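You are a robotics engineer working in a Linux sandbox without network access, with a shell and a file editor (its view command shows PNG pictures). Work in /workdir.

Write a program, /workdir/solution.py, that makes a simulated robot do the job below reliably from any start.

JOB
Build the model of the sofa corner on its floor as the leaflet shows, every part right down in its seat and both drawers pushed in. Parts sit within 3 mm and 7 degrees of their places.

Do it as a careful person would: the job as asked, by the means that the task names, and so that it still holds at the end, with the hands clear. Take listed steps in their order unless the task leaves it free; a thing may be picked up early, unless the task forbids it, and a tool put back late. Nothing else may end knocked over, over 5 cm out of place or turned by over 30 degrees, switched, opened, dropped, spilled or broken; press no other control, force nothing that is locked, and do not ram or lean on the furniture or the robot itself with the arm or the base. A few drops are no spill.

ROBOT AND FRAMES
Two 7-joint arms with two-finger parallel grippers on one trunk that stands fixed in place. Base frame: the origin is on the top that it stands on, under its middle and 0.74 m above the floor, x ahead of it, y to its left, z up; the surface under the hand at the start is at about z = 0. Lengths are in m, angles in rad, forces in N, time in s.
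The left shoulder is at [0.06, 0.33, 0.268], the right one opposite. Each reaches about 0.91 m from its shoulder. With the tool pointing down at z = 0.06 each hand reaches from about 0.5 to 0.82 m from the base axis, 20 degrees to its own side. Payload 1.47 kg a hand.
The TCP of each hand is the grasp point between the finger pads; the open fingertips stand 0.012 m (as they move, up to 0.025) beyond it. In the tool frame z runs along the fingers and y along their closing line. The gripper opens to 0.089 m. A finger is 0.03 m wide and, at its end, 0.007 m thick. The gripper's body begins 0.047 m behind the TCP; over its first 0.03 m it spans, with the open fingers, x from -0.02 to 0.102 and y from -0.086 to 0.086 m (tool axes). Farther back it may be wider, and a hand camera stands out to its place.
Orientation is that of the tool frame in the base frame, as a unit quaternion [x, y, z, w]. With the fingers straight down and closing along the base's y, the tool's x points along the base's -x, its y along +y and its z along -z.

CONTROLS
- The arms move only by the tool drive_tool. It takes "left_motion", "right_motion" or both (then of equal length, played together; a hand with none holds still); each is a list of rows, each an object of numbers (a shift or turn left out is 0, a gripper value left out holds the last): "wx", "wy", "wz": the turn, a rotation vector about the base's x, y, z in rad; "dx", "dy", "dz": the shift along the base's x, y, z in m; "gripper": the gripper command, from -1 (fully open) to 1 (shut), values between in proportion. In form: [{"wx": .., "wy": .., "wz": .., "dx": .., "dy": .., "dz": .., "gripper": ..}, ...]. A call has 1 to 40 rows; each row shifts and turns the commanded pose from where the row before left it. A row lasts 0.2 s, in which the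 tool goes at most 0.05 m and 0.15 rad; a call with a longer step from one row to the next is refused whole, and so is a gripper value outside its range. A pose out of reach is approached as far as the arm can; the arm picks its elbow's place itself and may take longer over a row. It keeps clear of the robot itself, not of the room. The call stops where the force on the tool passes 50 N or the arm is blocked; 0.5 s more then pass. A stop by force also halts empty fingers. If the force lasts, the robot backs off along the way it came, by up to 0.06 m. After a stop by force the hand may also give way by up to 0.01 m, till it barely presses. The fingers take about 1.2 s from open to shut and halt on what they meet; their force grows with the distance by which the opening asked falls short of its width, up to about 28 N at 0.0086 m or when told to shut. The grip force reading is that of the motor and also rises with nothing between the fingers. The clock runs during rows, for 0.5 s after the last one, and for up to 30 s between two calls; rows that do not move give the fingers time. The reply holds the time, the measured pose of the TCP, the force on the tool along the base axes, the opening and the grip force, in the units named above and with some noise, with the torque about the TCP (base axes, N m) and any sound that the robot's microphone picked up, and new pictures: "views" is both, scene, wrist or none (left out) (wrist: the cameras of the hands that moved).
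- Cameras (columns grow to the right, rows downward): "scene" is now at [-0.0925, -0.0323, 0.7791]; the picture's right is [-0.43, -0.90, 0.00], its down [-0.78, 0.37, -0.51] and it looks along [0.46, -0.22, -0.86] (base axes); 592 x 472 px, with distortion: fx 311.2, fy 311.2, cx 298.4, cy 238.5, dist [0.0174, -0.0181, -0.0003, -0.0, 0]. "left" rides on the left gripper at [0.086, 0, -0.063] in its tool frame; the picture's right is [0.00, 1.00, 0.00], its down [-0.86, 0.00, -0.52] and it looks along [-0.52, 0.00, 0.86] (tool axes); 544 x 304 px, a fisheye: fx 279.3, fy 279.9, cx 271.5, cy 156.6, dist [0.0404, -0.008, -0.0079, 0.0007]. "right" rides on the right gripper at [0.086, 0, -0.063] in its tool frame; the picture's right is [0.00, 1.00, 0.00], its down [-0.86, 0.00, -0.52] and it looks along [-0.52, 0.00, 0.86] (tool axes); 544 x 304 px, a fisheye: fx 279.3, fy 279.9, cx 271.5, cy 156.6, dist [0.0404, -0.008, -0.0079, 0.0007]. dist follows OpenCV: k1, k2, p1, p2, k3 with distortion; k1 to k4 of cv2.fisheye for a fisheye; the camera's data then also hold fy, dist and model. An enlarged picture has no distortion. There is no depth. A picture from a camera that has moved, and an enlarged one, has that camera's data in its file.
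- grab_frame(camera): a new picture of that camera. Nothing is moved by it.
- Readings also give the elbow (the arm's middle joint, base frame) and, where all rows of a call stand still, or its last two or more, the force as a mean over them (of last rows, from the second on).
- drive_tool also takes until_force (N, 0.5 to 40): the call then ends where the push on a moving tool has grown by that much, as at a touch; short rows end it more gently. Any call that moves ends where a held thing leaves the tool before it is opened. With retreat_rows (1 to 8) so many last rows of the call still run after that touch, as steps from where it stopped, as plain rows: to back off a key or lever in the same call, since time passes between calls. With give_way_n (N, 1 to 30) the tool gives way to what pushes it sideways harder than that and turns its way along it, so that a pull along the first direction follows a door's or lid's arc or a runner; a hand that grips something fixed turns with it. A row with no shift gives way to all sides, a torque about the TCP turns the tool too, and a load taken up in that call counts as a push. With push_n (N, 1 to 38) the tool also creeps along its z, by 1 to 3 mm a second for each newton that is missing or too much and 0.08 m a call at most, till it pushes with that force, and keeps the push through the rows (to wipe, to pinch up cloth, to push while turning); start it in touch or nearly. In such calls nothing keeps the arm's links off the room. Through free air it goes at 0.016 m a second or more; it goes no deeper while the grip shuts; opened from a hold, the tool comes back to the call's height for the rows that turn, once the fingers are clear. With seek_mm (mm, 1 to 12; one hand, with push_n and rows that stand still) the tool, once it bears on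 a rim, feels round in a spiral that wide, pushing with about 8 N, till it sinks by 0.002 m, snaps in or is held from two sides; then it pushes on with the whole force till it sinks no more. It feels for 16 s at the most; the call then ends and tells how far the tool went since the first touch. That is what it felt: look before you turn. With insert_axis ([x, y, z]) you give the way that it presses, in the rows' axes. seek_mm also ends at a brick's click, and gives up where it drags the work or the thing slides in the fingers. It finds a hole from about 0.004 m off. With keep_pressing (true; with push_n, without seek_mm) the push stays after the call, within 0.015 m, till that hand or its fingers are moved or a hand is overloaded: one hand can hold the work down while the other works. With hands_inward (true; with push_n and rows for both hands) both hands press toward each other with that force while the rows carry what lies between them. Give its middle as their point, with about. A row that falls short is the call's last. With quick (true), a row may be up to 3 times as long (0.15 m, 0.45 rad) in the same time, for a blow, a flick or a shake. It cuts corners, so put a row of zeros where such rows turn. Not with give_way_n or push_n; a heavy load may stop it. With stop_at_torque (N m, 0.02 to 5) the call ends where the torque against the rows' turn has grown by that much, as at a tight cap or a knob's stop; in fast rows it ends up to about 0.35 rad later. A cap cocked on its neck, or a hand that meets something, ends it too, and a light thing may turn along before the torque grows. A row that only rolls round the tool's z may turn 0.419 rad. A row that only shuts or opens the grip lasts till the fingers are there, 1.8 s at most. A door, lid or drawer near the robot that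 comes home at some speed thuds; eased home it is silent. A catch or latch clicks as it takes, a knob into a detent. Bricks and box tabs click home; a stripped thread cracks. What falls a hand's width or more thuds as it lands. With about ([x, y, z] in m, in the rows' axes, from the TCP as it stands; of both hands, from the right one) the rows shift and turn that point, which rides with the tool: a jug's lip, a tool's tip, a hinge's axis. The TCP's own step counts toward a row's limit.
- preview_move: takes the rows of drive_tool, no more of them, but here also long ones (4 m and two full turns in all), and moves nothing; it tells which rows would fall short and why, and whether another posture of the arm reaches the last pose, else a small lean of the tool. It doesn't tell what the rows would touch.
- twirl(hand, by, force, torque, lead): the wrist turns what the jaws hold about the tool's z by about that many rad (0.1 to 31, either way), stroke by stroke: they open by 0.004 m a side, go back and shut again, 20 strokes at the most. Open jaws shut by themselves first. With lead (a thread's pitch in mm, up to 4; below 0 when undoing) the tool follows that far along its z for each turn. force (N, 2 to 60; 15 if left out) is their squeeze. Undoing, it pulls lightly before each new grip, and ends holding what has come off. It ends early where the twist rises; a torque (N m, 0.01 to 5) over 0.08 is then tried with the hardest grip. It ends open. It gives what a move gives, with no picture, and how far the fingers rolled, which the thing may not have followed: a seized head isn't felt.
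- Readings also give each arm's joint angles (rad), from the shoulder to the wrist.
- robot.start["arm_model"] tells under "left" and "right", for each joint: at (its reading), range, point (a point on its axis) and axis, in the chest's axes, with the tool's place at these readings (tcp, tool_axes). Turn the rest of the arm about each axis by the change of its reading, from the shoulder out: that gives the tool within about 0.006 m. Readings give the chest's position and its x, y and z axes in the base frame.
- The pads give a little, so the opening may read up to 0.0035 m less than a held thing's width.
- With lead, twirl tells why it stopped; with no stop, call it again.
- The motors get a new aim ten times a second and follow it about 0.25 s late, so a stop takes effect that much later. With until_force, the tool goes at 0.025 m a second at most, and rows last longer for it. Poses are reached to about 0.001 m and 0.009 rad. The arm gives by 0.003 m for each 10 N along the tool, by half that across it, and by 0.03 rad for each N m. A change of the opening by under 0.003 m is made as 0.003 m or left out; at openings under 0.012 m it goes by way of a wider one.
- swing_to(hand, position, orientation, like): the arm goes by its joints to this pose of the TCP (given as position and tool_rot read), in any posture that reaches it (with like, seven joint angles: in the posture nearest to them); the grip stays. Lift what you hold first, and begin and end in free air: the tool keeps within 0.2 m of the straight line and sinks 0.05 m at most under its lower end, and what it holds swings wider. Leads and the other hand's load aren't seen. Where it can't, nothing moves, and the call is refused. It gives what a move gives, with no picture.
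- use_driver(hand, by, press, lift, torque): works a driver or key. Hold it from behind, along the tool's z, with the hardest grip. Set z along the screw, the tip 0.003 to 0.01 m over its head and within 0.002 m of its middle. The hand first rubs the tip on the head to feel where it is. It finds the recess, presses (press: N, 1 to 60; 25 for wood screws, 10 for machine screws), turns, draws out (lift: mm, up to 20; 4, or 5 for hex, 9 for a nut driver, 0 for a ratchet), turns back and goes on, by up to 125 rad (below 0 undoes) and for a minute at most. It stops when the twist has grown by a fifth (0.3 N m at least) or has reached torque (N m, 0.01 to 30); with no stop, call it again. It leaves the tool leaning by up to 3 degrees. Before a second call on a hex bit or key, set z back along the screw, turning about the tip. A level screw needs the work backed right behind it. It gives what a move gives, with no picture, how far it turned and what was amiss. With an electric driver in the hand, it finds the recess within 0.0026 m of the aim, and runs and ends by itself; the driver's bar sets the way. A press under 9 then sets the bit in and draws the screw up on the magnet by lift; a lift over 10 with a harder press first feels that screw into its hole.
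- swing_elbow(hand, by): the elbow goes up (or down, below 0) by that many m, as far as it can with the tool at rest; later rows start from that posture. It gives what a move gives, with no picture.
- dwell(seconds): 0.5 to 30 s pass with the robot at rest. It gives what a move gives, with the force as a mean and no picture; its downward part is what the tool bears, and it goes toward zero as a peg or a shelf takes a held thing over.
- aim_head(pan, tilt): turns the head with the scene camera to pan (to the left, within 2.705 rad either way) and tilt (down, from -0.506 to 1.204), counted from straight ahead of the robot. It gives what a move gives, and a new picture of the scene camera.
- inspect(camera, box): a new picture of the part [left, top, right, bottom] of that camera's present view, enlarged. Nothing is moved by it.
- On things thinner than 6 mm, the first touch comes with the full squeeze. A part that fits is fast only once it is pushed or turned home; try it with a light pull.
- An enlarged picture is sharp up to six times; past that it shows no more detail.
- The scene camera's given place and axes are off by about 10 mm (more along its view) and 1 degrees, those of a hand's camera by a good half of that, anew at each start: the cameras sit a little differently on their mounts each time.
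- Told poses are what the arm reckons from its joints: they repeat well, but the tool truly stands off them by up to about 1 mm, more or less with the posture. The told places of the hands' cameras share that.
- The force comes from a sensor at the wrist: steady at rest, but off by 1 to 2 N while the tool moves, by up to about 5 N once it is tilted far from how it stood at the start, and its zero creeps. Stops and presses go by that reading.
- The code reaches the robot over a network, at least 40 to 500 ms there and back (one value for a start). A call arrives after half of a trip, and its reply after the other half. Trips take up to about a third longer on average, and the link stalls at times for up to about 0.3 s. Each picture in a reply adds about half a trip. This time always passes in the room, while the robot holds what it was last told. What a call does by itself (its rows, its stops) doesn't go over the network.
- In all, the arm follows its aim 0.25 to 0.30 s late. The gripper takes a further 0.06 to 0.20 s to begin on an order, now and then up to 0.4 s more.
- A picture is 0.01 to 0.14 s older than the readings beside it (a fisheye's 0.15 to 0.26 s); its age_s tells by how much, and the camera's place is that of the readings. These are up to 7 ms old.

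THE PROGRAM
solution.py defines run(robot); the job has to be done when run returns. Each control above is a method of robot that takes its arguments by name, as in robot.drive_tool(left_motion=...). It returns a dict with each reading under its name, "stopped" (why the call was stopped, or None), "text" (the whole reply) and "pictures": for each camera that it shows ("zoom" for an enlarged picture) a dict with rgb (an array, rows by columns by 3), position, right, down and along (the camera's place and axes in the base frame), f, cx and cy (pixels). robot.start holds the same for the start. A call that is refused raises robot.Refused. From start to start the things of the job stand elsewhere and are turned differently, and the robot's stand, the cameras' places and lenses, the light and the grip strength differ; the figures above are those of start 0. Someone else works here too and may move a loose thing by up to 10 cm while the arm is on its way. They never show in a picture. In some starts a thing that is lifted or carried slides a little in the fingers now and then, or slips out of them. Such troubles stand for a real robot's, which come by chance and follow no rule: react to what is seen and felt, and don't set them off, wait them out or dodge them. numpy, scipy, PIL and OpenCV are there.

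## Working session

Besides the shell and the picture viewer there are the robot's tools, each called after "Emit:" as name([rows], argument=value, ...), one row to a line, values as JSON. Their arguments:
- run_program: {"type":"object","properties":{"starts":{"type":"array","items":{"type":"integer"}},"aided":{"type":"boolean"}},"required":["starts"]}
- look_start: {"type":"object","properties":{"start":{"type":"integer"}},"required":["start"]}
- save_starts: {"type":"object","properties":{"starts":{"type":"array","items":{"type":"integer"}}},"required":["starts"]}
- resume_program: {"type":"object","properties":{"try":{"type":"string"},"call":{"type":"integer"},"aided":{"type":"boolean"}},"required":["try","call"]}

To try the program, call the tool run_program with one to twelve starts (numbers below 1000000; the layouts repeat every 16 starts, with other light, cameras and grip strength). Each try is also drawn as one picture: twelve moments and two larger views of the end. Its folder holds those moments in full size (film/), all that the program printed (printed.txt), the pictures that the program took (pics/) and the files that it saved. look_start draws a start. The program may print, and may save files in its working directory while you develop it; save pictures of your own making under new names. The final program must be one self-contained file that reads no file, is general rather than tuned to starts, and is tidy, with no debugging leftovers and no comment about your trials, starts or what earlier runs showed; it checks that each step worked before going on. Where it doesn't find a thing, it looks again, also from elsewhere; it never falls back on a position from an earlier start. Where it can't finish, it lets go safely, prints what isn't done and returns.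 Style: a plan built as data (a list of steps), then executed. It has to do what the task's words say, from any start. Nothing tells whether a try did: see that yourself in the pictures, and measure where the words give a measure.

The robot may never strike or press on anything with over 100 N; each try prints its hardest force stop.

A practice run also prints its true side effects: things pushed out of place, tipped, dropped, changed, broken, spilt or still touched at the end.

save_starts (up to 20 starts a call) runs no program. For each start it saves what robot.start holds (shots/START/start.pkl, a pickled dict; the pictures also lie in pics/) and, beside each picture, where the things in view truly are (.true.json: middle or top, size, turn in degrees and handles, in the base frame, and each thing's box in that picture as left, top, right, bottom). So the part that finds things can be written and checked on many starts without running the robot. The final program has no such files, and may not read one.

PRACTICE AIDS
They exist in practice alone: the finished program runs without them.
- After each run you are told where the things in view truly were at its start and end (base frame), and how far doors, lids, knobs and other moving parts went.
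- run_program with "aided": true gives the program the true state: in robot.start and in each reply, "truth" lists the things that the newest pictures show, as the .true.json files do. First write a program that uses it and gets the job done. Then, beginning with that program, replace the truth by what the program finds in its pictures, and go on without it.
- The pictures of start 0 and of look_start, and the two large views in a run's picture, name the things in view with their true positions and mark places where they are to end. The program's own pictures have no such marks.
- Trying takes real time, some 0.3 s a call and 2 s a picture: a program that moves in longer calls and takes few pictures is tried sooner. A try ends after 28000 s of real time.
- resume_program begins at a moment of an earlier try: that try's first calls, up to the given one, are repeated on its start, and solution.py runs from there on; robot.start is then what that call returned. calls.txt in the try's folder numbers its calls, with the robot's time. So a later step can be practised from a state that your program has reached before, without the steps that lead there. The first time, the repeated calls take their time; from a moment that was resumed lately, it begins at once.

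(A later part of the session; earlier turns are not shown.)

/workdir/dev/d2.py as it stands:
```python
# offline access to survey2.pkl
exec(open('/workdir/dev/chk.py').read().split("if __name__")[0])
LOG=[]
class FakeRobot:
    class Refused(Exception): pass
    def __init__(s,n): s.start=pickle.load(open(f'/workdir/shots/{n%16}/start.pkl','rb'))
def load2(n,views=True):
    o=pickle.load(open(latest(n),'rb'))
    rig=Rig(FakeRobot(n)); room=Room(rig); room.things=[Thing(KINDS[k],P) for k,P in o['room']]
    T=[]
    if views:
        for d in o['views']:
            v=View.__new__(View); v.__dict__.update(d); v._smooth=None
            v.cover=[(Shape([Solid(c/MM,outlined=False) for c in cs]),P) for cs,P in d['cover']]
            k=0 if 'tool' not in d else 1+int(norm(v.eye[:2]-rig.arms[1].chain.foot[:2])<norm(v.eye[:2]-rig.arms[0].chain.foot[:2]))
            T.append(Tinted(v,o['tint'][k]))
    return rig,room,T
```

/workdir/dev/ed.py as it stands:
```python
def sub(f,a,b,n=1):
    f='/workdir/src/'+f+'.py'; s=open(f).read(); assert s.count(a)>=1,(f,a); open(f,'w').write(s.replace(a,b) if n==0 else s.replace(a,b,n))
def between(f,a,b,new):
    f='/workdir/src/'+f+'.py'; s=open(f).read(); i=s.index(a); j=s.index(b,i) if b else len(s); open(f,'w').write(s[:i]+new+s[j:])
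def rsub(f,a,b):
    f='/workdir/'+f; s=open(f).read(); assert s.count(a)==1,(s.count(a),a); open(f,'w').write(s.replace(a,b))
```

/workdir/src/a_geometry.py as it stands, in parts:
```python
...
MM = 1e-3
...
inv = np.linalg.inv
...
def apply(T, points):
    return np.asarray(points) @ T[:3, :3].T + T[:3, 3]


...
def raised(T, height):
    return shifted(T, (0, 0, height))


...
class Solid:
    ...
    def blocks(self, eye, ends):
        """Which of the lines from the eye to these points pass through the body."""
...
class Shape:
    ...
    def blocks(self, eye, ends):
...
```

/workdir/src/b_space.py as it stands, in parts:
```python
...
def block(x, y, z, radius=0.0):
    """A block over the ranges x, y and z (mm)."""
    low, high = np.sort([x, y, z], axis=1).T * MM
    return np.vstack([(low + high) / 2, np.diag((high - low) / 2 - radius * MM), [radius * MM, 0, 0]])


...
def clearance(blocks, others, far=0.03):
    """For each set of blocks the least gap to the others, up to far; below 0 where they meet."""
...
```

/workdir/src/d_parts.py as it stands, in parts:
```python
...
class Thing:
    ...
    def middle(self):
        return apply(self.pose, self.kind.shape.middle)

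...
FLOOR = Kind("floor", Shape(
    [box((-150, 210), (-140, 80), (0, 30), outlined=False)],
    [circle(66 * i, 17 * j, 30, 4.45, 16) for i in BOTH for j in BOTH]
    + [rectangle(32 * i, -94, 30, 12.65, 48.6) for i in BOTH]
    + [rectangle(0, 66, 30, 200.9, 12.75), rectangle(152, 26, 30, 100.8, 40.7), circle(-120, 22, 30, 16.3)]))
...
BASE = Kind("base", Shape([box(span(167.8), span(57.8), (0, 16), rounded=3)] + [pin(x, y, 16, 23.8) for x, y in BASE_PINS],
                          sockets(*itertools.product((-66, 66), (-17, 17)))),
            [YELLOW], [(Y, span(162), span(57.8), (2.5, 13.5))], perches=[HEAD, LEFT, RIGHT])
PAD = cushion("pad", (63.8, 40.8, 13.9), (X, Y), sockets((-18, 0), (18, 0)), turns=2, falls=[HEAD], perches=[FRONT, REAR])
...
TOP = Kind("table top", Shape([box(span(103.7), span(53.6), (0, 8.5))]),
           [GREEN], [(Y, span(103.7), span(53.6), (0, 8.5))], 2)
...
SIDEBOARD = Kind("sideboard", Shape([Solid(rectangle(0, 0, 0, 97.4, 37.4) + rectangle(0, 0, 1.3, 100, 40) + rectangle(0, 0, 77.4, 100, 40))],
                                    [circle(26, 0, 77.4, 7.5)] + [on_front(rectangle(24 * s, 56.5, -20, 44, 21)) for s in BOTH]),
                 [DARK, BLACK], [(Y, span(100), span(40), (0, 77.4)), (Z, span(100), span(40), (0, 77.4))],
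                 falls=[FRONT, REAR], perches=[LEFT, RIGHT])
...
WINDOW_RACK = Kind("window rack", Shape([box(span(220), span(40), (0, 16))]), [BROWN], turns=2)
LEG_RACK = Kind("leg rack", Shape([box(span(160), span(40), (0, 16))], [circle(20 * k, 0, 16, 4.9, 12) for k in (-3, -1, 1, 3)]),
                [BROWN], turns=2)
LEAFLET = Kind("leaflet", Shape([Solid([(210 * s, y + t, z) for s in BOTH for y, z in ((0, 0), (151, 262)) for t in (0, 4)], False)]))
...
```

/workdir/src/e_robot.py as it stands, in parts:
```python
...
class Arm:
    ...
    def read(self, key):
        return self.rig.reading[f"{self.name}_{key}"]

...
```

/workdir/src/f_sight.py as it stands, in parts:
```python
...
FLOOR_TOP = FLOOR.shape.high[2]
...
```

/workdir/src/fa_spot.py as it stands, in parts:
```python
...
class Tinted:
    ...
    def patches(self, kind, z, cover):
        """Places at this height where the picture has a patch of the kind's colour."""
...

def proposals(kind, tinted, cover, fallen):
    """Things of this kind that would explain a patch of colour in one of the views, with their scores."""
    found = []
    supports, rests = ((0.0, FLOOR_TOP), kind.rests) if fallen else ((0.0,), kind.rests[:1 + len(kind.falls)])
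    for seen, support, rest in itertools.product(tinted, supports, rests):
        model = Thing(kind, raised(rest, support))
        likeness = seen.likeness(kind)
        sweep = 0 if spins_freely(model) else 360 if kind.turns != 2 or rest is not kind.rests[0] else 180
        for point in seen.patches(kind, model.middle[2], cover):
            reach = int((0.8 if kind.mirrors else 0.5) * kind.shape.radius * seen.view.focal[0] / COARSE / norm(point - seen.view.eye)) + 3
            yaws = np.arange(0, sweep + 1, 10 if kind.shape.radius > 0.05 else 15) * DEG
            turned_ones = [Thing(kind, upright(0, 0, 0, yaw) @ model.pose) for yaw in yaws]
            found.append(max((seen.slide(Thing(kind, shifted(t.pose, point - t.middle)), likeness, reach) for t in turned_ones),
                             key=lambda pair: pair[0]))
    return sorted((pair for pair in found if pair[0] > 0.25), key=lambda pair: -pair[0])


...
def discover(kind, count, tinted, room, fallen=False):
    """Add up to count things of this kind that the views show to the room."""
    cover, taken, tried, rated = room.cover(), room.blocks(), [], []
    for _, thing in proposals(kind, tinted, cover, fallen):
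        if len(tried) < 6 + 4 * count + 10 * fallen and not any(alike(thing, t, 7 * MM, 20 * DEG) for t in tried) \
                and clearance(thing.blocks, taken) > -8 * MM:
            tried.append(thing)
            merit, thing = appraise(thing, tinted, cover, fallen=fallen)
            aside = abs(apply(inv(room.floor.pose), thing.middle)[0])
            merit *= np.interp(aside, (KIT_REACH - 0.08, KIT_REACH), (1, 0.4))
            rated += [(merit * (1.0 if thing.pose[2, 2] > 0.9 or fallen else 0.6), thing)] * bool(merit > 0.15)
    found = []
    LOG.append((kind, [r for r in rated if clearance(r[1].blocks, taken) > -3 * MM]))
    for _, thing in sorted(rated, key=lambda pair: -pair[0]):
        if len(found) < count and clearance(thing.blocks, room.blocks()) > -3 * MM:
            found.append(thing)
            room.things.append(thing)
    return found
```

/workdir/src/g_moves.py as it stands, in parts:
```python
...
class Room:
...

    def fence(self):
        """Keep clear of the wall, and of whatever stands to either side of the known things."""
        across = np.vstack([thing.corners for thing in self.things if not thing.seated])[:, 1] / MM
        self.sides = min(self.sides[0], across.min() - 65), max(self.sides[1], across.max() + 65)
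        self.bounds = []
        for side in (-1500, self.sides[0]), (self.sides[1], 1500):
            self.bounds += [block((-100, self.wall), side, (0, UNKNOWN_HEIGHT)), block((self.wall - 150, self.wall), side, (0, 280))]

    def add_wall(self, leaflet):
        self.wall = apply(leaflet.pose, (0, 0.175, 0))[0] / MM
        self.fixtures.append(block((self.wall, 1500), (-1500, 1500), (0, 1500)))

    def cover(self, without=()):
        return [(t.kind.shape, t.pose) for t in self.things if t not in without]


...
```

```bash
cd /workdir; cat src/b_space.py src/e_robot.py
```

```text
# ---------------------------------------------------------------------------
# Room taken up by things: blocks with round edges, each a 5 x 3 array of
# middle, three half sides and radius
# ---------------------------------------------------------------------------

def block(x, y, z, radius=0.0):
    """A block over the ranges x, y and z (mm)."""
    low, high = np.sort([x, y, z], axis=1).T * MM
    return np.vstack([(low + high) / 2, np.diag((high - low) / 2 - radius * MM), [radius * MM, 0, 0]])


def capsule(a, b, radius):
    a, b = np.broadcast_arrays(np.asarray(a, float), b)
    return np.stack([(a + b) / 2, (b - a) / 2, 0 * a, 0 * a, 0 * a + (radius, 0, 0)], -2)


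def carried(T, blocks):
    """The blocks at one frame, or at each of many."""
    moved = np.asarray(blocks) @ np.swapaxes(T[..., None, :3, :3], -1, -2)
    moved[..., 0, :] += T[..., None, :3, 3]
    moved[..., 4, :] = np.asarray(blocks)[..., 4, :]
    return moved


def as_cover(blocks):
    """The blocks as things that hide what lies behind them: (shape, pose) pairs."""
    signs = np.array(list(itertools.product(BOTH, repeat=3)))
    ball = unit(np.array([v for v in itertools.product((-1, 0, 1), repeat=3) if any(v)], float))
    clouds = [(b[0] + signs @ b[1:4])[:, None] + 1.05 * b[4, 0] * ball for b in blocks]
    return [(Shape([Solid(np.unique(cloud.reshape(-1, 3) / MM, axis=0), outlined=False)]), np.eye(4)) for cloud in clouds]


def nearest(blocks, points):
    """The points of the blocks' cores that are nearest to these."""
    middle, sides = blocks[..., 0, :], blocks[..., 1:4, :]
    share = np.einsum("...ij,...j->...i", sides, points - middle) / (dot(sides, sides) + 1e-12)
    return middle + np.einsum("...i,...ij->...j", np.clip(share, -1, 1), sides)


def clearance(blocks, others, far=0.03):
    """For each set of blocks the least gap to the others, up to far; below 0 where they meet."""
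    flat = blocks.reshape(-1, 5, 3)
    gaps = np.full(len(flat), far)
    extent = np.abs(flat[:, 1:4]).sum(1) + flat[:, 4, :1] + far
    low, high = (flat[:, 0] - extent).T.copy(), (flat[:, 0] + extent).T.copy()
    for other in others:
        size = np.abs(other[1:4]).sum(0) + other[4, 0]
        near = np.flatnonzero((low < (other[0] + size)[:, None]).all(0) & (high > (other[0] - size)[:, None]).all(0))
        if not len(near):
            continue
        a = flat[near]
        here = a[:, 0]
        for _ in range(4):
            there = nearest(other, here)
            here = nearest(a, there)
        sides = np.concatenate([a[:, 1:4], np.broadcast_to(other[1:4], (len(a), 3, 3))], 1)
        axes = unit(np.concatenate([sides, (here - there)[:, None]], 1).round(7))
        apart = np.abs(dot(axes, (a[:, 0] - other[0])[:, None])) - np.abs(axes @ sides.transpose(0, 2, 1)).sum(2)
        apart = np.where(dot(axes, axes) > 0.5, apart, -far).max(1)
        gaps[near] = np.minimum(gaps[near], apart - a[:, 4, 0] - other[4, 0])
    return gaps.reshape(blocks.shape[:-2]).min(-1)


# ---------------------------------------------------------------------------
# The hand and the arm
# ---------------------------------------------------------------------------

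OPEN = 0.0888
DOWN = frame(turn=(0, np.pi, 0))


def fingertip(gap):
    """How far the fingertips stand beyond the TCP."""
    return np.sqrt(0.0575 ** 2 - (gap / 2 - 0.008) ** 2) - 0.0326


def finger_ranges(gap):
    inner, tip = gap / 2 / MM, fingertip(gap) / MM
    return [((-x, x), sorted((side * y0, side * y1)), z) for side in (-1, 1) for x, y0, y1, z in (
        (16, inner, inner + 7, (tip - 38, tip)),
        (8, inner + 7, inner + 14, (tip - 38, tip - 10)),
        (16, inner, inner + 28, (-55, tip - 36)))]


def hand_blocks(gap):
    """Fingers, knuckles, body and camera in the tool frame."""
    return np.array([block(*ranges) for ranges in finger_ranges(gap)] + [
        block((-9, 9), span(0.78 * gap / MM + 105), (-105, fingertip(gap) / MM - 55), 8),
        block((-21, 30), (-50.5, 50.5), (-105, -46.5), 6),
        block((-40, 40), (-55, 55), (-160, -75), 25),
        block((-62, -30), (-25, 25), (-115, -72), 5),
        capsule((0.03, 0, -0.13), (0.08, 0, -0.075), 0.01),
        block((66, 106), (-21, 21), (-84, -43), 4)])


class Chain:
    """The joints of one arm. All methods take many postures at once."""

    def __init__(self, model, chest):
        self.zero = np.array(model["at"])
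        self.low, self.high = np.array(model["range"]).T
        self.high[3] += 0.05        # the robot folds a little farther by swinging its elbow aside
        self.points = apply(chest, model["point"])
        self.axes = unit(np.array(model["axis"]) @ chest[:3, :3].T)
        self.tool = chest @ frame(model["tcp"], Rotation.from_matrix(np.array(model["tool_axes"]).T).as_matrix())
        self.cross = np.cross(np.eye(3), self.axes[:, None])
        self.foot = self.points[0] * (1, 1, 0)
        self.column = capsule(self.foot, self.points[0], 0.063)
        self.sense = np.sign(self.axes[0, 2])

    def forward(self, q):
        """Tool frames, and the joints' points and axes."""
        q = np.atleast_2d(q) - self.zero
        turns = (np.eye(3) + np.sin(q)[..., None, None] * self.cross
                 + (1 - np.cos(q))[..., None, None] * (self.cross @ self.cross))
        T = np.tile(np.eye(4), (len(q), 1, 1))
        points, axes = np.empty((2, len(q), 7, 3))
        for i in range(7):
            points[:, i] = T[:, :3, :3] @ self.points[i] + T[:, :3, 3]
            axes[:, i] = T[:, :3, :3] @ self.axes[i]
            T[:, :3, :3] = T[:, :3, :3] @ turns[:, i]
            T[:, :3, 3] = points[:, i] - T[:, :3, :3] @ self.points[i]
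        return T @ self.tool, points, axes

    def solve(self, goals, q, rounds):
        """Postures for these tool frames, reached from q by the least motion, and what they miss by."""
        for _ in range(rounds):
            T, points, axes = self.forward(q)
            turn = Rotation.from_matrix(goals[:, :3, :3] @ T[:, :3, :3].transpose(0, 2, 1)).as_rotvec()
            miss = np.c_[goals[:, :3, 3] - T[:, :3, 3], 0.25 * turn]
            rates = np.concatenate([np.cross(axes, T[:, None, :3, 3] - points), 0.25 * axes], 2)
            step = (rates @ np.linalg.solve(rates.transpose(0, 2, 1) @ rates + 2e-4 * np.eye(6), miss[..., None]))[..., 0]
            q = q + step / np.maximum(1, np.abs(step).max(1, keepdims=True) / 0.5)
        return q, norm(miss, axis=1)

    def follow(self, paths, q):
        """The postures along paths of tool frames, and the most that each path is missed by."""
        q = np.broadcast_to(q, (len(paths), 7))
        postures, worst = [], np.zeros(len(paths))
        for goals in paths.transpose(1, 0, 2, 3):
            q, miss = self.solve(goals, q, 3)
            postures.append(q)
            worst = np.maximum(worst, miss)
        return np.stack(postures, 1), worst

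    def leeway(self, q):
        return np.minimum(q - self.low, self.high - q).min(-1)

    def poised(self, bearing, roll=0.0):
        """The posture with the elbow up and the tool high and pointing down, toward this bearing."""
        return np.stack(np.broadcast_arrays(self.sense * bearing, -0.1, 0.0, 1.85, 0.0, 1.39, roll), -1)

    def above(self, tools):
        """The poised posture with the bearing and the yaw of a tool frame, or of each of many."""
        where = tools[..., :3, 3] - self.foot
        bearing = np.arctan2(where[..., 1], where[..., 0])
        yaw = np.arctan2(tools[..., 1, 0] + tools[..., 0, 1], tools[..., 0, 0] - tools[..., 1, 1])
        bearing = np.clip(bearing, -1.5, 1.5)
        return self.poised(bearing, np.clip(self.sense * wrap(bearing - yaw), -2.9, 2.9))

    def links(self, q):
        """Blocks of the column and upper arm (four), and of the elbow, forearm and wrist."""
        T, points, axes = self.forward(q)
        shoulder, bend, elbow, wrist, roll = points[:, [0, 2, 3, 4, 6]].transpose(1, 0, 2)
        forearm = wrist + 0.2 * axes[:, 4] * np.sign(dot(axes[:, 4], elbow - wrist))[:, None]
        motor, crank = shoulder + self.sense * 0.08 * axes[:, 1], elbow - self.sense * 0.08 * axes[:, 3]
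        return np.stack([capsule(self.foot, shoulder, 0.055),
                         capsule(motor, motor + 0.12 * unit(bend - shoulder), 0.055),
                         capsule(shoulder, motor, 0.055),
                         capsule(shoulder, bend, 0.052),
                         capsule(elbow, crank, 0.054),
                         capsule(crank, forearm + 0.7 * (crank - elbow), 0.048),
                         capsule(forearm, wrist, 0.052),
                         capsule(wrist - 0.04 * axes[:, 5], wrist + 0.04 * axes[:, 5], 0.05),
                         capsule(roll - 0.11 * T[:, :3, 2], roll, 0.045)], 1)


# ---------------------------------------------------------------------------
# The robot: arms, cameras and head
# ---------------------------------------------------------------------------

ROW_KEYS = ("dx", "dy", "dz", "wx", "wy", "wz")
CAMERA_PLACE = (0.086, 0.0, -0.063)
PARK_BEARING = 1.4
TRUNK = [capsule((0, 0, -0.05), (0, 0, 0.08), 0.052), block((-120, 66), (-26, 26), (40, 130), 5),
         capsule((0, 0, 0.1), (-0.135, 0, 0.6), 0.04)]


class Trouble(Exception):
    """Something went otherwise than planned. blame lists the stances, as (arm, tool frame), at which it did."""

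    def __init__(self, what, blame=()):
        super().__init__(what)
        self.blame = list(blame)


class Refusal(Trouble):
    """The robot would not carry out a call."""


class Lost(Trouble):
    """A part is not where it was thought to be."""

    def __init__(self, thing, how, blame=()):
        super().__init__(f"the {thing.kind.name} {how}", blame)
        self.thing = thing


def step_between(a, b):
    return np.r_[b[:3, 3] - a[:3, 3], turn_of(b @ inv(a))]


def stepped(T, step):
    return frame(T[:3, 3] + step[:3], Rotation.from_rotvec(step[3:]).as_matrix() @ T[:3, :3])


def as_rows(frames):
    return [dict(zip(ROW_KEYS, map(float, step_between(a, b)))) for a, b in zip(frames, frames[1:])]


def paced(frames, pace):
    """Frames along the same way, spaced so that no row is longer than pace."""
    steps = np.array([step_between(a, b) for a, b in zip(frames, frames[1:])])
    rows = np.maximum(norm(steps[:, :3], axis=1) / pace, norm(steps[:, 3:], axis=1) / 0.13)
    marks = np.r_[0, np.cumsum(rows + 1e-9)]
    places = np.interp(np.linspace(0, marks[-1], int(np.ceil(marks[-1])) + 1), marks, np.arange(len(marks)))
    index = np.minimum(places.astype(int), len(steps) - 1)
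    return [stepped(frames[i], (place - i) * steps[i]) for i, place in zip(index, places)]


def box_around(view, pixel, width, height):
    """A box of pixels about this one that lies within the picture."""
    half = np.minimum(np.array([width, height]) / 2, view.size / 2)
    middle = np.clip(pixel, half, view.size - half)
    return [int(round(v)) for v in (*(middle - half), *(middle + half))]


class Arm:
    """One arm with its hand and camera. aim is the tool frame that it was last told."""

    def __init__(self, rig, name):
        start = rig.robot.start
        self.rig, self.name = rig, name
        self.chain = Chain(start["arm_model"][name], frame(start["chest position"], np.array(start["chest axes"]).T))
        self.parking = self.chain.poised(np.sign(self.chain.foot[1]) * PARK_BEARING)
        self.parked = False
        self.aim = self.tool
        self.lens = View(start["pictures"][name])
        self.mount = frame(CAMERA_PLACE, (inv(self.tool) @ self.lens.told)[:3, :3])
        self.fix, self.table_tint = np.eye(4), None
        self.offsets = []

    def read(self, key):
        return self.rig.reading[f"{self.name}_{key}"]

    @property
    def tool(self):
        return frame(self.read("position"), Rotation.from_quat(self.read("tool_rot")).as_matrix())

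    @property
    def q(self):
        return np.array(self.read("joint angles"))

    @property
    def gap(self):
        return self.read("finger_gap")

    @property
    def force(self):
        return np.array(self.read("ft_force"))

    def play(self, rows, **options):
        """Run rows; returns why they were stopped, if they were."""
        self.parked = False
        stopped = self.rig.call("drive_tool", **{f"{self.name}_motion": rows}, **options)["stopped"]
        for row in rows:
            self.aim = stepped(self.aim, np.array([row.get(key, 0.0) for key in ROW_KEYS]))
        lag = step_between(self.aim, self.tool)
        astray = stopped or "push_n" in options or norm(lag[:3]) > 3 * MM or norm(lag[3:]) > 0.03
        self.aim = stepped(self.aim, lag * (1.0 if astray else 0.2))
        return stopped

    def drive(self, *stretches, pace=0.045, rest=1, grip=None, **options):
        """Go along stretches of tool frames, with a halt between them; returns why it stopped short, if it did."""
        rows, at = [], self.aim
        for stretch in stretches:
            frames = paced([at, *np.reshape(stretch, (-1, 4, 4))], pace)
            if np.abs(frames[-1] - at).max() > 1e-4:
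                rows += [{}] * bool(rows) + as_rows(frames)
            at = frames[-1]
        rows += [{}] * max(rest, not rows)
        if grip is not None:
            rows[0] = {**rows[0], "gripper": float(np.clip(1 - 2 * grip / OPEN, -1, 1))}
        for first in range(0, len(rows), 40):
            stopped = self.play(rows[first:first + 40], **options)
            if stopped:
                return stopped
        return None

    def set_gap(self, gap):
        self.play([{"gripper": float(np.clip(1 - 2 * gap / OPEN, -1, 1))}])

    def can_follow(self, frames):
        """Whether the robot itself finds this way open."""
        reply = self.rig.call("preview_move", **{f"{self.name}_motion": as_rows([self.aim, *frames])})
        if "fall short" in reply["text"]: say("preview", reply["text"][:400].replace("\n", "|"))
        return "fall short" not in reply["text"]

    def swing(self, posture, splits=2):
        """Go to a posture by the joints, in shorter swings where the robot finds no way for a long one."""
        T = self.chain.forward(posture)[0][0]
        self.parked = False
        try:
            stopped = self.rig.call("swing_to", hand=self.name, position=T[:3, 3].tolist(), like=posture.tolist(),
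                                    orientation=Rotation.from_matrix(T[:3, :3]).as_quat().tolist())["stopped"]
        except Refusal:
            if not splits:
                raise
            self.swing(self.chain.poised((self.q[0] + posture[0]) / 2 * self.chain.sense, (self.q[6] + posture[6]) / 2), splits - 1)
            return self.swing(posture, splits - 1)
        self.aim = self.tool
        if stopped:
            raise Trouble(f"the {self.name} arm was stopped: {stopped}")

    def camera(self, tool):
        return tool @ self.mount @ self.fix

    def picture(self, middle, radius):
        """An enlarged picture from the hand that takes in a ball about this point."""
        local = apply(inv(self.camera(self.tool)), middle)
        width = np.clip(2 * self.lens.focal[0] * radius / norm(local), self.lens.size[0] / 6, self.lens.size[0] / 1.5)
        box = box_around(self.lens, self.lens.pixel(local), width, 40)
        picture = self.rig.call("inspect", camera=self.name, box=box)["pictures"]["zoom"]
        self.offsets.append(picture["position"] - apply(self.tool, CAMERA_PLACE))
        view = View({**picture, "position": picture["position"] - np.mean(self.offsets, 0)}, self.fix)
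        view.tool = view.told @ inv(self.mount)
        view.cover = [(Shape([box_with_margin(r) for r in finger_ranges(self.gap)]), view.tool)]
        view.bounds[:, 1] = np.clip(view.centre[1] + view.focal[1] * np.array((-0.78, 0.68)), 0, view.size[1] - 1)
        return view

    def wide_picture(self):
        return self.picture(apply(self.camera(self.tool), (0, 0, 0.4)), 1.0)


def box_with_margin(ranges):
    x, y, z = np.array(ranges, float)
    return box(x + (-1, 1), y + (-0.3, 0.3), z + (-1, 0))


class Rig:
    """The robot and its newest readings."""

    def __init__(self, robot):
        self.robot, self.reading = robot, robot.start
        self.arms = [Arm(self, "left"), Arm(self, "right")]
        self.head = View(robot.start["pictures"]["scene"])
        self.head_fix, self.table_tint = np.eye(4), None

    def call(self, control, **arguments):
        try:
            reply = getattr(self.robot, control)(**arguments)
        except self.robot.Refused as refusal:
            raise Refusal(f"{control} was refused: {refusal}") from refusal
        if "left_position" in reply:
            self.reading = reply
        return reply

    def other(self, arm):
        return self.arms[arm is self.arms[0]]

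    def turn_head(self, pan, tilt):
        self.head = View(self.call("aim_head", pan=pan, tilt=tilt)["pictures"]["scene"], self.head_fix)
        return self.head

    def picture(self, middle, zoom):
        """An enlarged picture from the head."""
        box = box_around(self.head, self.head.project(middle), *self.head.size / zoom)
        return View(self.call("inspect", camera="scene", box=box)["pictures"]["zoom"], self.head_fix)
```

```bash
cd /workdir; cat src/c_view.py src/f_sight.py; grep -n "^def \|^class \|^[A-Z_, ]* =" src/a_geometry.py; head -30 src/a_geometry.py
```

```text
# ---------------------------------------------------------------------------
# Pictures, and the fit of shapes to their edges
# ---------------------------------------------------------------------------

class View:
    """A picture with its camera; fix is the camera's true frame in its told one."""

    def __init__(self, picture, fix=np.eye(4), cover=()):
        self.rgb = picture.get("rgb")
        self.size = np.array(self.rgb.shape[1::-1])
        axes = np.array([picture["right"], picture["down"], picture["along"]]).T
        self.told = frame(picture["position"], Rotation.from_matrix(axes).as_matrix())
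        self.T = self.told @ fix
        self.focal = np.array([picture["f"], picture.get("fy", picture["f"])])
        self.centre = np.array([picture["cx"], picture["cy"]])
        self.lens, self.dist = picture.get("model"), picture.get("dist")
        self.cover = list(cover)
        self.bounds = np.array([(0, 0), self.size - 1], float)
        self._smooth = None

    @property
    def eye(self):
        return self.T[:3, 3]

    def pixel(self, local):
        """Pixels of points given in the camera's frame."""
        side, depth = local[..., :2], local[..., 2:]
        if self.lens == "fisheye":
            off = np.maximum(norm(side, axis=-1, keepdims=True), 1e-9)
            angle = np.arctan2(off, depth)
            plane = side / off * angle * np.polyval([*self.dist[3::-1], 1], np.minimum(angle ** 2, 1.7))
        else:
            plane = side / np.maximum(depth, 1e-4)
            if self.lens:
                plane = plane * np.polyval([*self.dist[1::-1], 1], np.minimum(dot(plane, plane), 2))[..., None]
        return plane * self.focal + self.centre

    def project(self, points):
        return self.pixel(apply(inv(self.T), points))

    def holds(self, pixels, margin=0):
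        return ((pixels > self.bounds[0] + margin) & (pixels < self.bounds[1] - margin)).all(-1)

    def covered(self, points, cover=()):
        """Which points lie behind the fingers or other known things."""
        hit = np.zeros(len(points), bool)
        for shape, T in [*self.cover, *cover]:
            hit |= shape.blocks(apply(inv(T), self.eye), apply(inv(T), points))
        return hit

    @property
    def smooth(self):
        if self._smooth is None:
            self._smooth = cv2.GaussianBlur(self.rgb.astype(np.float32), (0, 0), 0.8)
        return self._smooth


def sample(image, pixels):
    pixels = np.atleast_3d(pixels).astype(np.float32) if pixels.ndim == 3 else pixels[None].astype(np.float32)
    return cv2.remap(image, pixels[..., 0], pixels[..., 1], cv2.INTER_LINEAR, borderMode=cv2.BORDER_REPLICATE)


class Edges:
    """The contour of a shape in one view, with the picture's edge strength across it."""

    def __init__(self, view, shape, local, reach, cover=(), count=220):
        eye = inv(local)[:3, 3]
        self.view = view
        self.scale = view.focal[0] / norm(apply(local, shape.middle))
        self.step = max(3 / self.scale, min(shape.radius * 9 / count, 9 / self.scale))
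        points, outward, share, kind = shape.contour(eye, self.step)
        pixels = view.pixel(apply(local, points))
        keep = view.holds(pixels, 3)
        ray = unit(points - eye)
        for side in (-1, 1):
            probes = points + side * 0.7 * MM * outward - 1.5 * MM * ray
            keep[keep] = ~view.covered(apply(view.T @ local, probes[keep]), cover)
        self.seen = share[keep].sum() / max(share.sum(), 1e-9)
        self.points, self.share, self.kind, self.pixels = points[keep], share[keep], kind[keep], pixels[keep]
        tangent = np.cross(outward, ray)[keep]
        along = unit(view.pixel(apply(local, self.points + 1e-4 * tangent)) - self.pixels)
        self.normal = along[:, ::-1] * (1, -1)
        out = view.pixel(apply(local, self.points + 1e-4 * outward[keep])) - self.pixels
        self.normal *= np.sign(dot(self.normal, out))[:, None]
        half = int(reach * self.scale) + 4
        self.offsets = np.arange(-half, half + 1.0)
        self.strength = np.zeros((len(self.points), len(self.offsets)))
        if len(self.points):
            line = self.pixels[:, None] + self.offsets[:, None] * self.normal[:, None]
            colour = sum(sample(view.smooth, line + k * along[:, None]) for k in (-2.0, 0.0, 2.0)) / 3 + 12
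            slope = np.gradient(colour, axis=1) / norm(colour.mean(1) + 12, axis=1)[:, None, None]
            shade = dot(slope, unit(colour))
            tint = norm(slope - shade[..., None] * unit(colour), axis=2)
            self.strength = np.hypot(shade, 4 * tint)
            self.strength[self.kind == HOLE] = np.maximum(shade[self.kind == HOLE], 0)

    def moved(self, local):
        """How far the points go along their normals (pixels) with the shape at another place."""
        return dot(self.view.pixel(apply(local, self.points)) - self.pixels, self.normal)

    def peaks(self, width):
        """Per point the best edge near the contour: its offset and how distinct it is (0 to 1)."""
        s = self.strength
        crest = (s[:, 1:-1] >= s[:, :-2]) & (s[:, 1:-1] > s[:, 2:])
        merit = crest * distinct(s[:, 1:-1]) * np.exp(-0.5 * (self.offsets[1:-1] / width) ** 2)
        rows, best = np.arange(len(s)), merit.argmax(1) + 1
        left, top, right = s[rows, best - 1], s[rows, best], s[rows, best + 1]
        fine = 0.5 * (right - left) / np.maximum(2 * top - left - right, 1e-9)
        return self.offsets[best] + np.clip(fine, -0.5, 0.5), distinct(top) * (merit.max(1) > 0)

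    def ridge(self, blur):
        """The edge strength less its surroundings, smoothed by so many pixels."""
        s = distinct(self.strength).astype(np.float32)
        wide = [cv2.GaussianBlur(s, (2 * int(3 * w) + 1, 1), w, borderType=cv2.BORDER_REPLICATE)
                for w in (blur, 3 * blur + 3)]
        return wide[0] - 0.7 * wide[1]


def distinct(strength):
    return strength ** 2 / (strength ** 2 + 0.016 ** 2)


@dataclass
class Fit:
    x: np.ndarray
    match: float            # share of the contour that lies on an edge of the picture
    seen: float             # share of the contour that is in view
    spread: np.ndarray      # standard error of x
    evidence: float = 0.0   # length of the contour that lies on edges, less that which doesn't (m)


def fit(views, shape, place, x, slack, cover=(), search=None, widths=(1.2, 0.7, 0.4, 0.3, 0.3)):
    """Find the numbers x for which the shape at place(view, x), in the camera's frame, lies on the edges.

    slack tells how far each number may be off, search gives a grid of steps to try first.
    """
    x, slack = np.array(x, float), np.array(slack, float)
    prior = x.copy()

    def linear(reach):
        edges = [Edges(v, shape, place(v, x), reach, cover) for v in views]
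        edges = [e for e in edges if len(e.points) > 5]
        rates = [np.stack([e.moved(place(e.view, x + 1e-4 * d)) for d in np.eye(len(x))], 1) / 1e-4 for e in edges]
        return edges, rates

    if search is not None:
        steps, reach, blur = search
        merit = -0.002 * ((steps / slack) ** 2).sum(1)
        edges, rates = linear(reach)
        for e, rate in zip(edges, rates):
            at = np.clip(np.round(steps @ rate.T - e.offsets[0]), 0, len(e.offsets) - 1).astype(int)
            values = e.ridge(max(1.0, blur * e.scale))[np.arange(len(rate)), at]
            merit += values @ e.share / e.share.sum() / len(edges)
        x += steps[merit.argmax()]
    result = Fit(x, 0.0, 0.0, slack)
    for width in widths:
        edges, rates = linear(3 * width * MM)
        if not edges:
            return Fit(x, 0.0, 0.0, slack)
        soft = np.concatenate([np.full(len(e.points), max(width * MM * e.scale, 1.0)) for e in edges])
        found = [e.peaks(max(width * MM * e.scale, 1.0)) for e in edges]
        offset, clear = (np.concatenate(c) for c in zip(*found))
        share, rate = np.concatenate([e.share for e in edges]), np.vstack(rates)
        step = np.zeros(len(x))
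        for _ in range(4):
            weight = 0.3 * share * clear / (1 + ((offset - rate @ step) / (0.7 * soft)) ** 2) ** 2
            hold = (rate.T * weight) @ rate + np.diag(slack ** -2.0)
            step = np.linalg.solve(hold, (rate.T * weight) @ offset + (prior - x) / slack ** 2)
        x = x + step
        on = clear * (np.abs(offset - rate @ step) < 0.5 + soft)
        length = np.concatenate([e.share * e.step for e in edges])
        result = Fit(x, on @ share / share.sum(), max(e.seen for e in edges), np.sqrt(np.diag(inv(hold))), (2 * on - 1) @ length)
    return result


def grid(*axes):
    """All steps for a search, from (range either way, spacing) for each number."""
    ticks = [np.arange(-round(r / s), round(r / s) + 1) * s for r, s in axes]
    return np.stack(np.meshgrid(*ticks, indexing="ij"), -1).reshape(-1, len(axes))


# ---------------------------------------------------------------------------
# Finding the floor, and setting the cameras right by it
# ---------------------------------------------------------------------------

FLOOR_TOP = FLOOR.shape.high[2]


def plan_view(view, image, low, high, z, cell):
    """The picture as seen from straight above, rows along x and columns along y; and where it is known."""
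    x, y = np.meshgrid(np.arange(low[0], high[0], cell), np.arange(low[1], high[1], cell), indexing="ij")
    local = apply(inv(view.T), np.stack([x, y, np.full_like(x, z)], -1))
    pixels = view.pixel(local)
    return sample(image, pixels), view.holds(pixels) & (local[..., 2] > 0)


def spot_floor(view, middle, reach, yaws):
    """The pose at which the pattern of the floor's dark holes fits the picture best."""
    cell, half = 3 * MM, 85
    low = np.array(middle[:2]) - reach - half * cell
    grey, known = plan_view(view, view.smooth.mean(2), low, 2 * np.array(middle[:2]) - low, FLOOR_TOP, cell)
    around = cv2.morphologyEx(grey, cv2.MORPH_CLOSE, np.ones((21, 21)))
    dark = (np.clip(1.3 - 1.5 * grey / (around + 1), 0, 0.8) * known).astype(np.float32)
    best = (-np.inf, None)
    for yaw in yaws:
        pattern = np.zeros((2 * half + 1, 2 * half + 1), np.float32)
        for hole in FLOOR.shape.holes:
            corners = apply(upright(0, 0, 0, yaw), hole)[:, 1::-1] * MM / cell + half
            cv2.fillConvexPoly(pattern, np.round(corners * 8).astype(np.int32), 1.0, shift=3)
        pattern = cv2.GaussianBlur(pattern, (0, 0), 1.0) - cv2.GaussianBlur(pattern, (0, 0), 5.0)
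        _, score, _, (column, row) = cv2.minMaxLoc(cv2.matchTemplate(dark, pattern, cv2.TM_CCORR))
        if score > best[0]:
            best = score, upright(*(low + (np.array([row, column]) + half) * cell), 0, yaw)
    return best[1]


def fit_freely(view, shape, pose, slack, widths, cover=()):
    """Fit all six freedoms of a pose in one view; returns the pose and the fit."""
    found = fit([view], shape, lambda v, x: inv(v.T) @ pose @ twist(x), np.zeros(6), slack, cover=cover, widths=widths)
    return pose @ twist(found.x), found


def sight_floor(view, guess, reach, turn):
    """The floor's pose in a view of a camera that may still be off by a centimetre, and the fit."""
    pose = spot_floor(view, guess[:3, 3], reach, yaw_of(guess) + grid((turn, 2 * DEG))[:, 0])
    for widths in ((4, 3, 2, 1.5), (1.2, 0.8, 0.6, 0.5)):
        pose, found = fit_freely(view, FLOOR.shape, pose, [0.02] * 3 + [0.04] * 3, widths)
    return pose, found


def solve_fix(sightings, floor, slack):
    """From (told camera, floor in the camera's frame) pairs: the camera's fix, the floor, and the misfit of each."""
    marks = np.array(rectangle(20, -20, 30, 240, 160)) * MM

    def misfits(x):
        true = apply(floor @ upright(x[6], x[7], 0, x[8]), marks)
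        return np.array([apply(told @ twist(x[:6]) @ local, marks) - true for told, local in sightings])

    x = least_squares(lambda x: np.r_[misfits(x).ravel() / (0.3 * MM), x / slack], np.zeros(9), loss="soft_l1", x_scale=MM).x
    return twist(x[:6]), floor @ upright(x[6], x[7], 0, x[8]), norm(misfits(x), axis=2).mean(1)


def calibrate(views, floor):
    """A hand camera's fix from its views of the floor, the high ones first; also the floor and each view's misfit."""
    slack = np.array([0.01] * 3 + [0.015] * 3 + [0.03, 0.03, 0.05])
    fix, sightings = np.eye(4), {}
    for index in [*range(len(views))] * 2:
        view = views[index]
        view.T = view.told @ fix
        if len(sightings) < 3:
            pose, found = sight_floor(view, floor, 0.04, 4 * DEG)
        else:
            pose, found = fit_freely(view, FLOOR.shape, floor, [0.003] * 3 + [0.006] * 3, (1.5, 1.0, 0.7, 0.5, 0.4, 0.3))
        sightings.pop(index, None)
        if found.match > 0.8:
            sightings[index] = view.told, inv(view.T) @ pose
        if sightings:
            fix, floor, misfits = solve_fix(list(sightings.values()), floor, slack)
    return fix, floor, misfits if sightings else []
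11:MM = 1e-3
12:DEG = np.pi / 180
13:BOTH = (-1, 1)
14:UP = np.array([0.0, 0.0, 1.0])
23:def frame(position=(0, 0, 0), turn=(0, 0, 0)):
25:    T = np.eye(4)
31:def upright(x, y, z=0.0, yaw=0.0):
35:def twist(v):
39:def turn_of(T):
43:def yaw_of(T):
47:def apply(T, points):
51:def shifted(T, step):
55:def raised(T, height):
59:def unit(v):
63:def dot(a, b):
67:def wrap(angle):
75:OUTLINE, CREASE, HOLE = range(3)
78:class Solid:
104:def box(x, y, z, rounded=0.0, **looks):
115:def circle(x, y, z, radius, sides=32):
120:def rectangle(x, y, z, width, depth):
124:def turned(profile, x=0.0, y=0.0, sides=32, creases=False, **looks):
129:def span(size, middle=0.0):
133:class Shape:
import functools
import itertools
from dataclasses import dataclass

import cv2
import numpy as np
from scipy.optimize import least_squares
from scipy.spatial import ConvexHull
from scipy.spatial.transform import Rotation

MM = 1e-3
DEG = np.pi / 180
BOTH = (-1, 1)
UP = np.array([0.0, 0.0, 1.0])
inv = np.linalg.inv
norm = np.linalg.norm


# ---------------------------------------------------------------------------
# Frames: 4 x 4 matrices
# ---------------------------------------------------------------------------

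def frame(position=(0, 0, 0), turn=(0, 0, 0)):
    """A frame from its origin and a rotation vector or matrix."""
    T = np.eye(4)
    T[:3, 3] = position
    T[:3, :3] = turn if np.ndim(turn) == 2 else Rotation.from_rotvec(turn).as_matrix()
    return T
```

```bash
cd /workdir; cat > /tmp/e1.py <<'EOF'
exec(open('/workdir/dev/ed.py').read())
sub('g_moves','''    def fence(self):
        """Keep clear of the wall, and of whatever stands to either side of the known things."""
        across = np.vstack([thing.corners for thing in self.things if not thing.seated])[:, 1] / MM
        self.sides = min(self.sides[0], across.min() - 65), max(self.sides[1], across.max() + 65)
        self.bounds = []
        for side''','''    def filled(self):
        """The blocks in which no other part can lie."""
        return [*self.fixtures, *(b for t in self.things if t.kind is not LEAFLET for b in t.blocks)]

    def fence(self):
        """Keep clear of the wall, and of whatever stands to either side of the known things."""
        ahead, across, _ = np.vstack([thing.corners for thing in self.things if not thing.seated]).T / MM
        self.sides = min(self.sides[0], across.min() - 65), max(self.sides[1], across.max() + 65)
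        self.wall = max(self.wall, ahead.max() + 5)
        self.bounds = [block((self.wall, 1500), (-1500, 1500), (0, 1500))]
        for side''')
sub('g_moves','''        self.fixtures.append(block((self.wall, 1500), (-1500, 1500), (0, 1500)))
''','''        self.bounds = [block((self.wall, 1500), (-1500, 1500), (0, 1500))]

    def supports(self):
        """The things with a flat top on which a part can come to lie."""
        return [t for t in self.things if t.kind in (FLOOR, LEG_RACK, WINDOW_RACK) or t.seated and t.kind in (BASE, PAD, TOP, SIDEBOARD)]
''')
sub('fa_spot','''def proposals(kind, tinted, cover, fallen):
    """Things of this kind that would explain a patch of colour in one of the views, with their scores."""
    found = []
    supports, rests = ((0.0, FLOOR_TOP), kind.rests) if fallen else ((0.0,), kind.rests[:1 + len(kind.falls)])
    for seen, support, rest in itertools.product(tinted, supports, rests):
        model = Thing(kind, raised(rest, support))
''','''def proposals(kind, tinted, cover, supports):
    """Things of this kind, on the table or one of the supports, that would explain a patch of colour; with their scores."""
    found = []
    rests = kind.rests if supports else kind.rests[:1 + len(kind.falls)]
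    for seen, support, rest in itertools.product(tinted, [None, *supports], rests):
        model = Thing(kind, raised(rest, support.top if support else 0.0))
''')
sub('fa_spot','''        for point in seen.patches(kind, model.middle[2], cover):
''','''        for point in seen.patches(kind, model.middle[2], cover):
            if support and not support.lies_under(point):
                continue
''')
sub('fa_spot','''    cover, taken, tried, rated = room.cover(), room.blocks(), [], []
    for _, thing in proposals(kind, tinted, cover, fallen):''','''    cover, taken, tried, rated = room.cover(), room.filled(), [], []
    for _, thing in proposals(kind, tinted, cover, room.supports() if fallen else []):''')
sub('fa_spot','clearance(thing.blocks, room.blocks()) > -3 * MM','clearance(thing.blocks, room.filled()) > -3 * MM')
sub('d_parts','''    @property
    def coloured(self):''','''    @property
    def top(self):
        """The height of its upper face, pins left out."""
        return apply(self.pose, self.kind.shape.solids[0].corners)[:, 2].max()

    def lies_under(self, point):
        shape, local = self.kind.shape, apply(inv(self.pose), point)
        return (np.abs(local - shape.middle) < (shape.high - shape.low) / 2 + 5 * MM)[:2].all()

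    @property
    def coloured(self):''')
EOF
python /tmp/e1.py; sed -n 70,180p src/a_geometry.py; cat dev/q7.py dev/sh.py
```

```text
# ---------------------------------------------------------------------------
# Shapes: convex solids and outlines on their faces (sizes in mm)
# ---------------------------------------------------------------------------

OUTLINE, CREASE, HOLE = range(3)


class Solid:
    """A convex body with its faces and edges."""

    def __init__(self, points, creases=True, outlined=True):
        points = np.asarray(points, float) * MM
        hull = ConvexHull(points)
        normals = hull.equations[:, :3]
        one, two = np.repeat(np.arange(len(normals)), 3), hull.neighbors.ravel()
        bend = dot(normals[one], normals[two])
        keep = (one < two) & (bend < 1 - 1e-8) & outlined
        self.corners = points[hull.vertices]
        self.planes = np.unique(hull.equations.round(7), axis=0)
        self.edges = np.stack([points[hull.simplices[:, [1, 2, 0]].ravel()],
                               points[hull.simplices[:, [2, 0, 1]].ravel()],
                               normals[one], normals[two]], 1)[keep]
        self.sharp = (bend < 0.5)[keep] & creases

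    def blocks(self, eye, ends):
        """Which of the lines from the eye to these points pass through the body."""
        height = self.planes[:, :3] @ eye + self.planes[:, 3]
        rate = (ends - eye) @ self.planes[:, :3].T
        at = -height / np.where(np.abs(rate) < 1e-12, 1e-12, rate)
        enter = np.where(rate < 0, at, 0).max(1)
        return np.maximum(enter, 0) < np.minimum(np.where(rate >= 0, at, 1).min(1), 1)


def box(x, y, z, rounded=0.0, **looks):
    """A box over the ranges x, y and z."""
    low, high = np.array([x, y, z], float).T
    corners = np.array(list(itertools.product(*zip(low + rounded, high - rounded))))
    if not rounded:
        return Solid(corners, **looks)
    octant = unit(np.array([v for v in itertools.product(range(4), repeat=3) if sum(v) == 3], float))
    signs = np.sign(corners - (low + high) / 2)
    return Solid((corners[:, None] + rounded * signs[:, None] * octant).reshape(-1, 3), False)


def circle(x, y, z, radius, sides=32):
    angles = np.arange(sides) * 2 * np.pi / sides
    return np.c_[x + radius * np.cos(angles), y + radius * np.sin(angles), np.full(sides, z)]


def rectangle(x, y, z, width, depth):
    return [(x + i * width / 2, y + j * depth / 2, z) for i, j in ((-1, -1), (1, -1), (1, 1), (-1, 1))]


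def turned(profile, x=0.0, y=0.0, sides=32, creases=False, **looks):
    """A convex body of revolution from (height, radius) pairs."""
    return Solid(np.vstack([circle(x, y, z, r, sides) for z, r in profile]), creases, **looks)


def span(size, middle=0.0):
    return middle - size / 2, middle + size / 2


class Shape:
    """Solids, with dark holes and other outlines on their faces (corners counter-clockwise, seen from outside)."""

    def __init__(self, solids, holes=(), marks=()):
        self.solids, self.holes = solids, holes
        edges = [s.edges for s in solids]
        kinds = [np.where(s.sharp, CREASE, OUTLINE) for s in solids]
        for outline, kind in [(hole, HOLE) for hole in holes] + [(mark, CREASE) for mark in marks]:
            ring = np.asarray(outline, float) * MM
            normal = np.tile(unit(np.cross(ring[1] - ring[0], ring[2] - ring[1])), (len(ring), 1))
            edges.append(np.stack([ring, np.roll(ring, -1, 0), normal, normal], 1))
            kinds.append(np.full(len(ring), kind))
        self.edges, self.kinds = np.concatenate(edges), np.concatenate(kinds)
        self.corners = np.vstack([s.corners for s in solids])
        self.low, self.high = self.corners.min(0), self.corners.max(0)
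        self.middle = (self.low + self.high) / 2
        self.radius = norm(self.corners - self.middle, axis=1).max()

    def blocks(self, eye, ends):
        hit = np.zeros(len(ends), bool)
        along = unit(ends - eye)
        near = norm(np.cross(self.middle - eye, along), axis=1) < self.radius
        if near.any():
            for solid in self.solids:
                hit[near] |= solid.blocks(eye, ends[near])
        return hit

    def contour(self, eye, step):
        """Points on the edges that the eye sees, with outward direction, share of length and kind."""
        a, b, one, two = self.edges.transpose(1, 0, 2)
        sight = unit(eye - a)
        faces = np.array([dot(sight, one), dot(sight, two)])
        rim = (faces[0] > 0) != (faces[1] > 0)
        seen = rim | ((faces.min(0) > 0.12) & (self.kinds != OUTLINE))
        across = np.cross(b - a, sight)[seen]
        kind = np.where(rim, OUTLINE, self.kinds)[seen]
        outward = unit(across) * np.where((kind == HOLE) | (dot(across, (one + two)[seen]) > 0), 1, -1)[:, None]
        length = norm(across, axis=1) / step
        count = np.maximum(1, np.round(length)).astype(int)
        index = np.repeat(np.arange(len(count)), count)
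        part = (np.arange(len(index)) - np.repeat(np.cumsum(count) - count, count) + 0.5) / count[index]
        points = a[seen][index] + part[:, None] * (b - a)[seen][index]
        outward, kind, share = outward[index], kind[index], (length / count)[index]
        ray = unit(points - eye)
        probe = points + np.where(kind[:, None] == OUTLINE, 0.3 * MM * outward + 4 * MM * ray, -0.6 * MM * ray)
        keep = share > 0.04
        keep[keep] = ~self.blocks(eye, probe[keep])
        return points[keep], outward[keep], share[keep], kind[keep]
exec(open('/workdir/dev/sh.py').read())
def say(*a): print(*a)
def tinted_of(fs,n):
    out=[]
    for f in fs:
        v,th,room=shot(f); out.append(v)
    fl=[t for t in room if t.kind is FLOOR][0]
    tint=table_tint(out,fl.pose)
    rig=Rig(FakeRobot(n)); R=Room(rig); R.things=room
    return [Tinted(v,tint) for v in out],R
if __name__=='__main__':
    T,R=tinted_of(shots('021_start2','again')[:3],2)
    t0=time.time(); 
    for t in discover(LEG,1,T,R,True): print(t.middle*1e3,t.pose[2,:3],yaw_of(t.pose)/DEG,t.info)
    print(time.time()-t0,[(round(m,2),(t.middle*1e3).round()) for m,t in LOG[-1][1]])
# load debug shots
exec(open('/workdir/dev/d2.py').read())
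def shot(f):
    o=pickle.load(open(f,'rb')); d=o['view']
    v=View.__new__(View); v.__dict__.update(d); v._smooth=None
    v.cover=[(Shape([Solid(c/MM,outlined=False) for c in cs]),P) for cs,P in d['cover']]
    return v,[Thing(KINDS[k],P) for k,P in o['things']],[Thing(KINDS[k],P) for k,P in o['room']]
def shots(run,pat): return sorted(glob.glob(f'/workdir/runs/{run}/s*{pat}*.pkl'))
```

Emit:
look_start(start=1)

```text
time_s: 0.0
left_position: [0.4629, -0.0034, 0.2879]
left_tool_rot: [0.0, 1.0, 0.0, 0.0]
left_ft_force: [0.0, 0.0, 0.0]
left_ft_torque: [0.0, 0.0, 0.0]
left_finger_gap: 0.0888
left_grip_force: 0.2
left_joint angles: [0.553, 0.154, 0.15, 1.684, -0.024, 1.306, -2.433]
left_elbow: [0.1381, 0.273, 0.5501]
right_position: [0.5499, -0.3305, 0.2882]
right_tool_rot: [0.001, 1.0, 0.0, 0.001]
right_ft_force: [0.0, 0.0, 0.0]
right_ft_torque: [0.0, 0.0, 0.0]
right_finger_gap: 0.0888
right_grip_force: 0.0
right_joint angles: [1.81, -0.607, -1.463, 1.789, -0.609, 1.452, -2.688]
right_elbow: [0.149, -0.476, 0.512]
chest position: [-0.0, 0.0, 0.2681]
chest axes: [[1.0, 0.0, 0.0], [0.0, 1.0, 0.0], [0.0, 0.0, 1.0]]
head pan, tilt: [-0.335, 1.072]
pictures: runs/034_start1/pics/000_scene.png, runs/034_start1/pics/000_right.png, runs/034_start1/pics/000_left.png
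```

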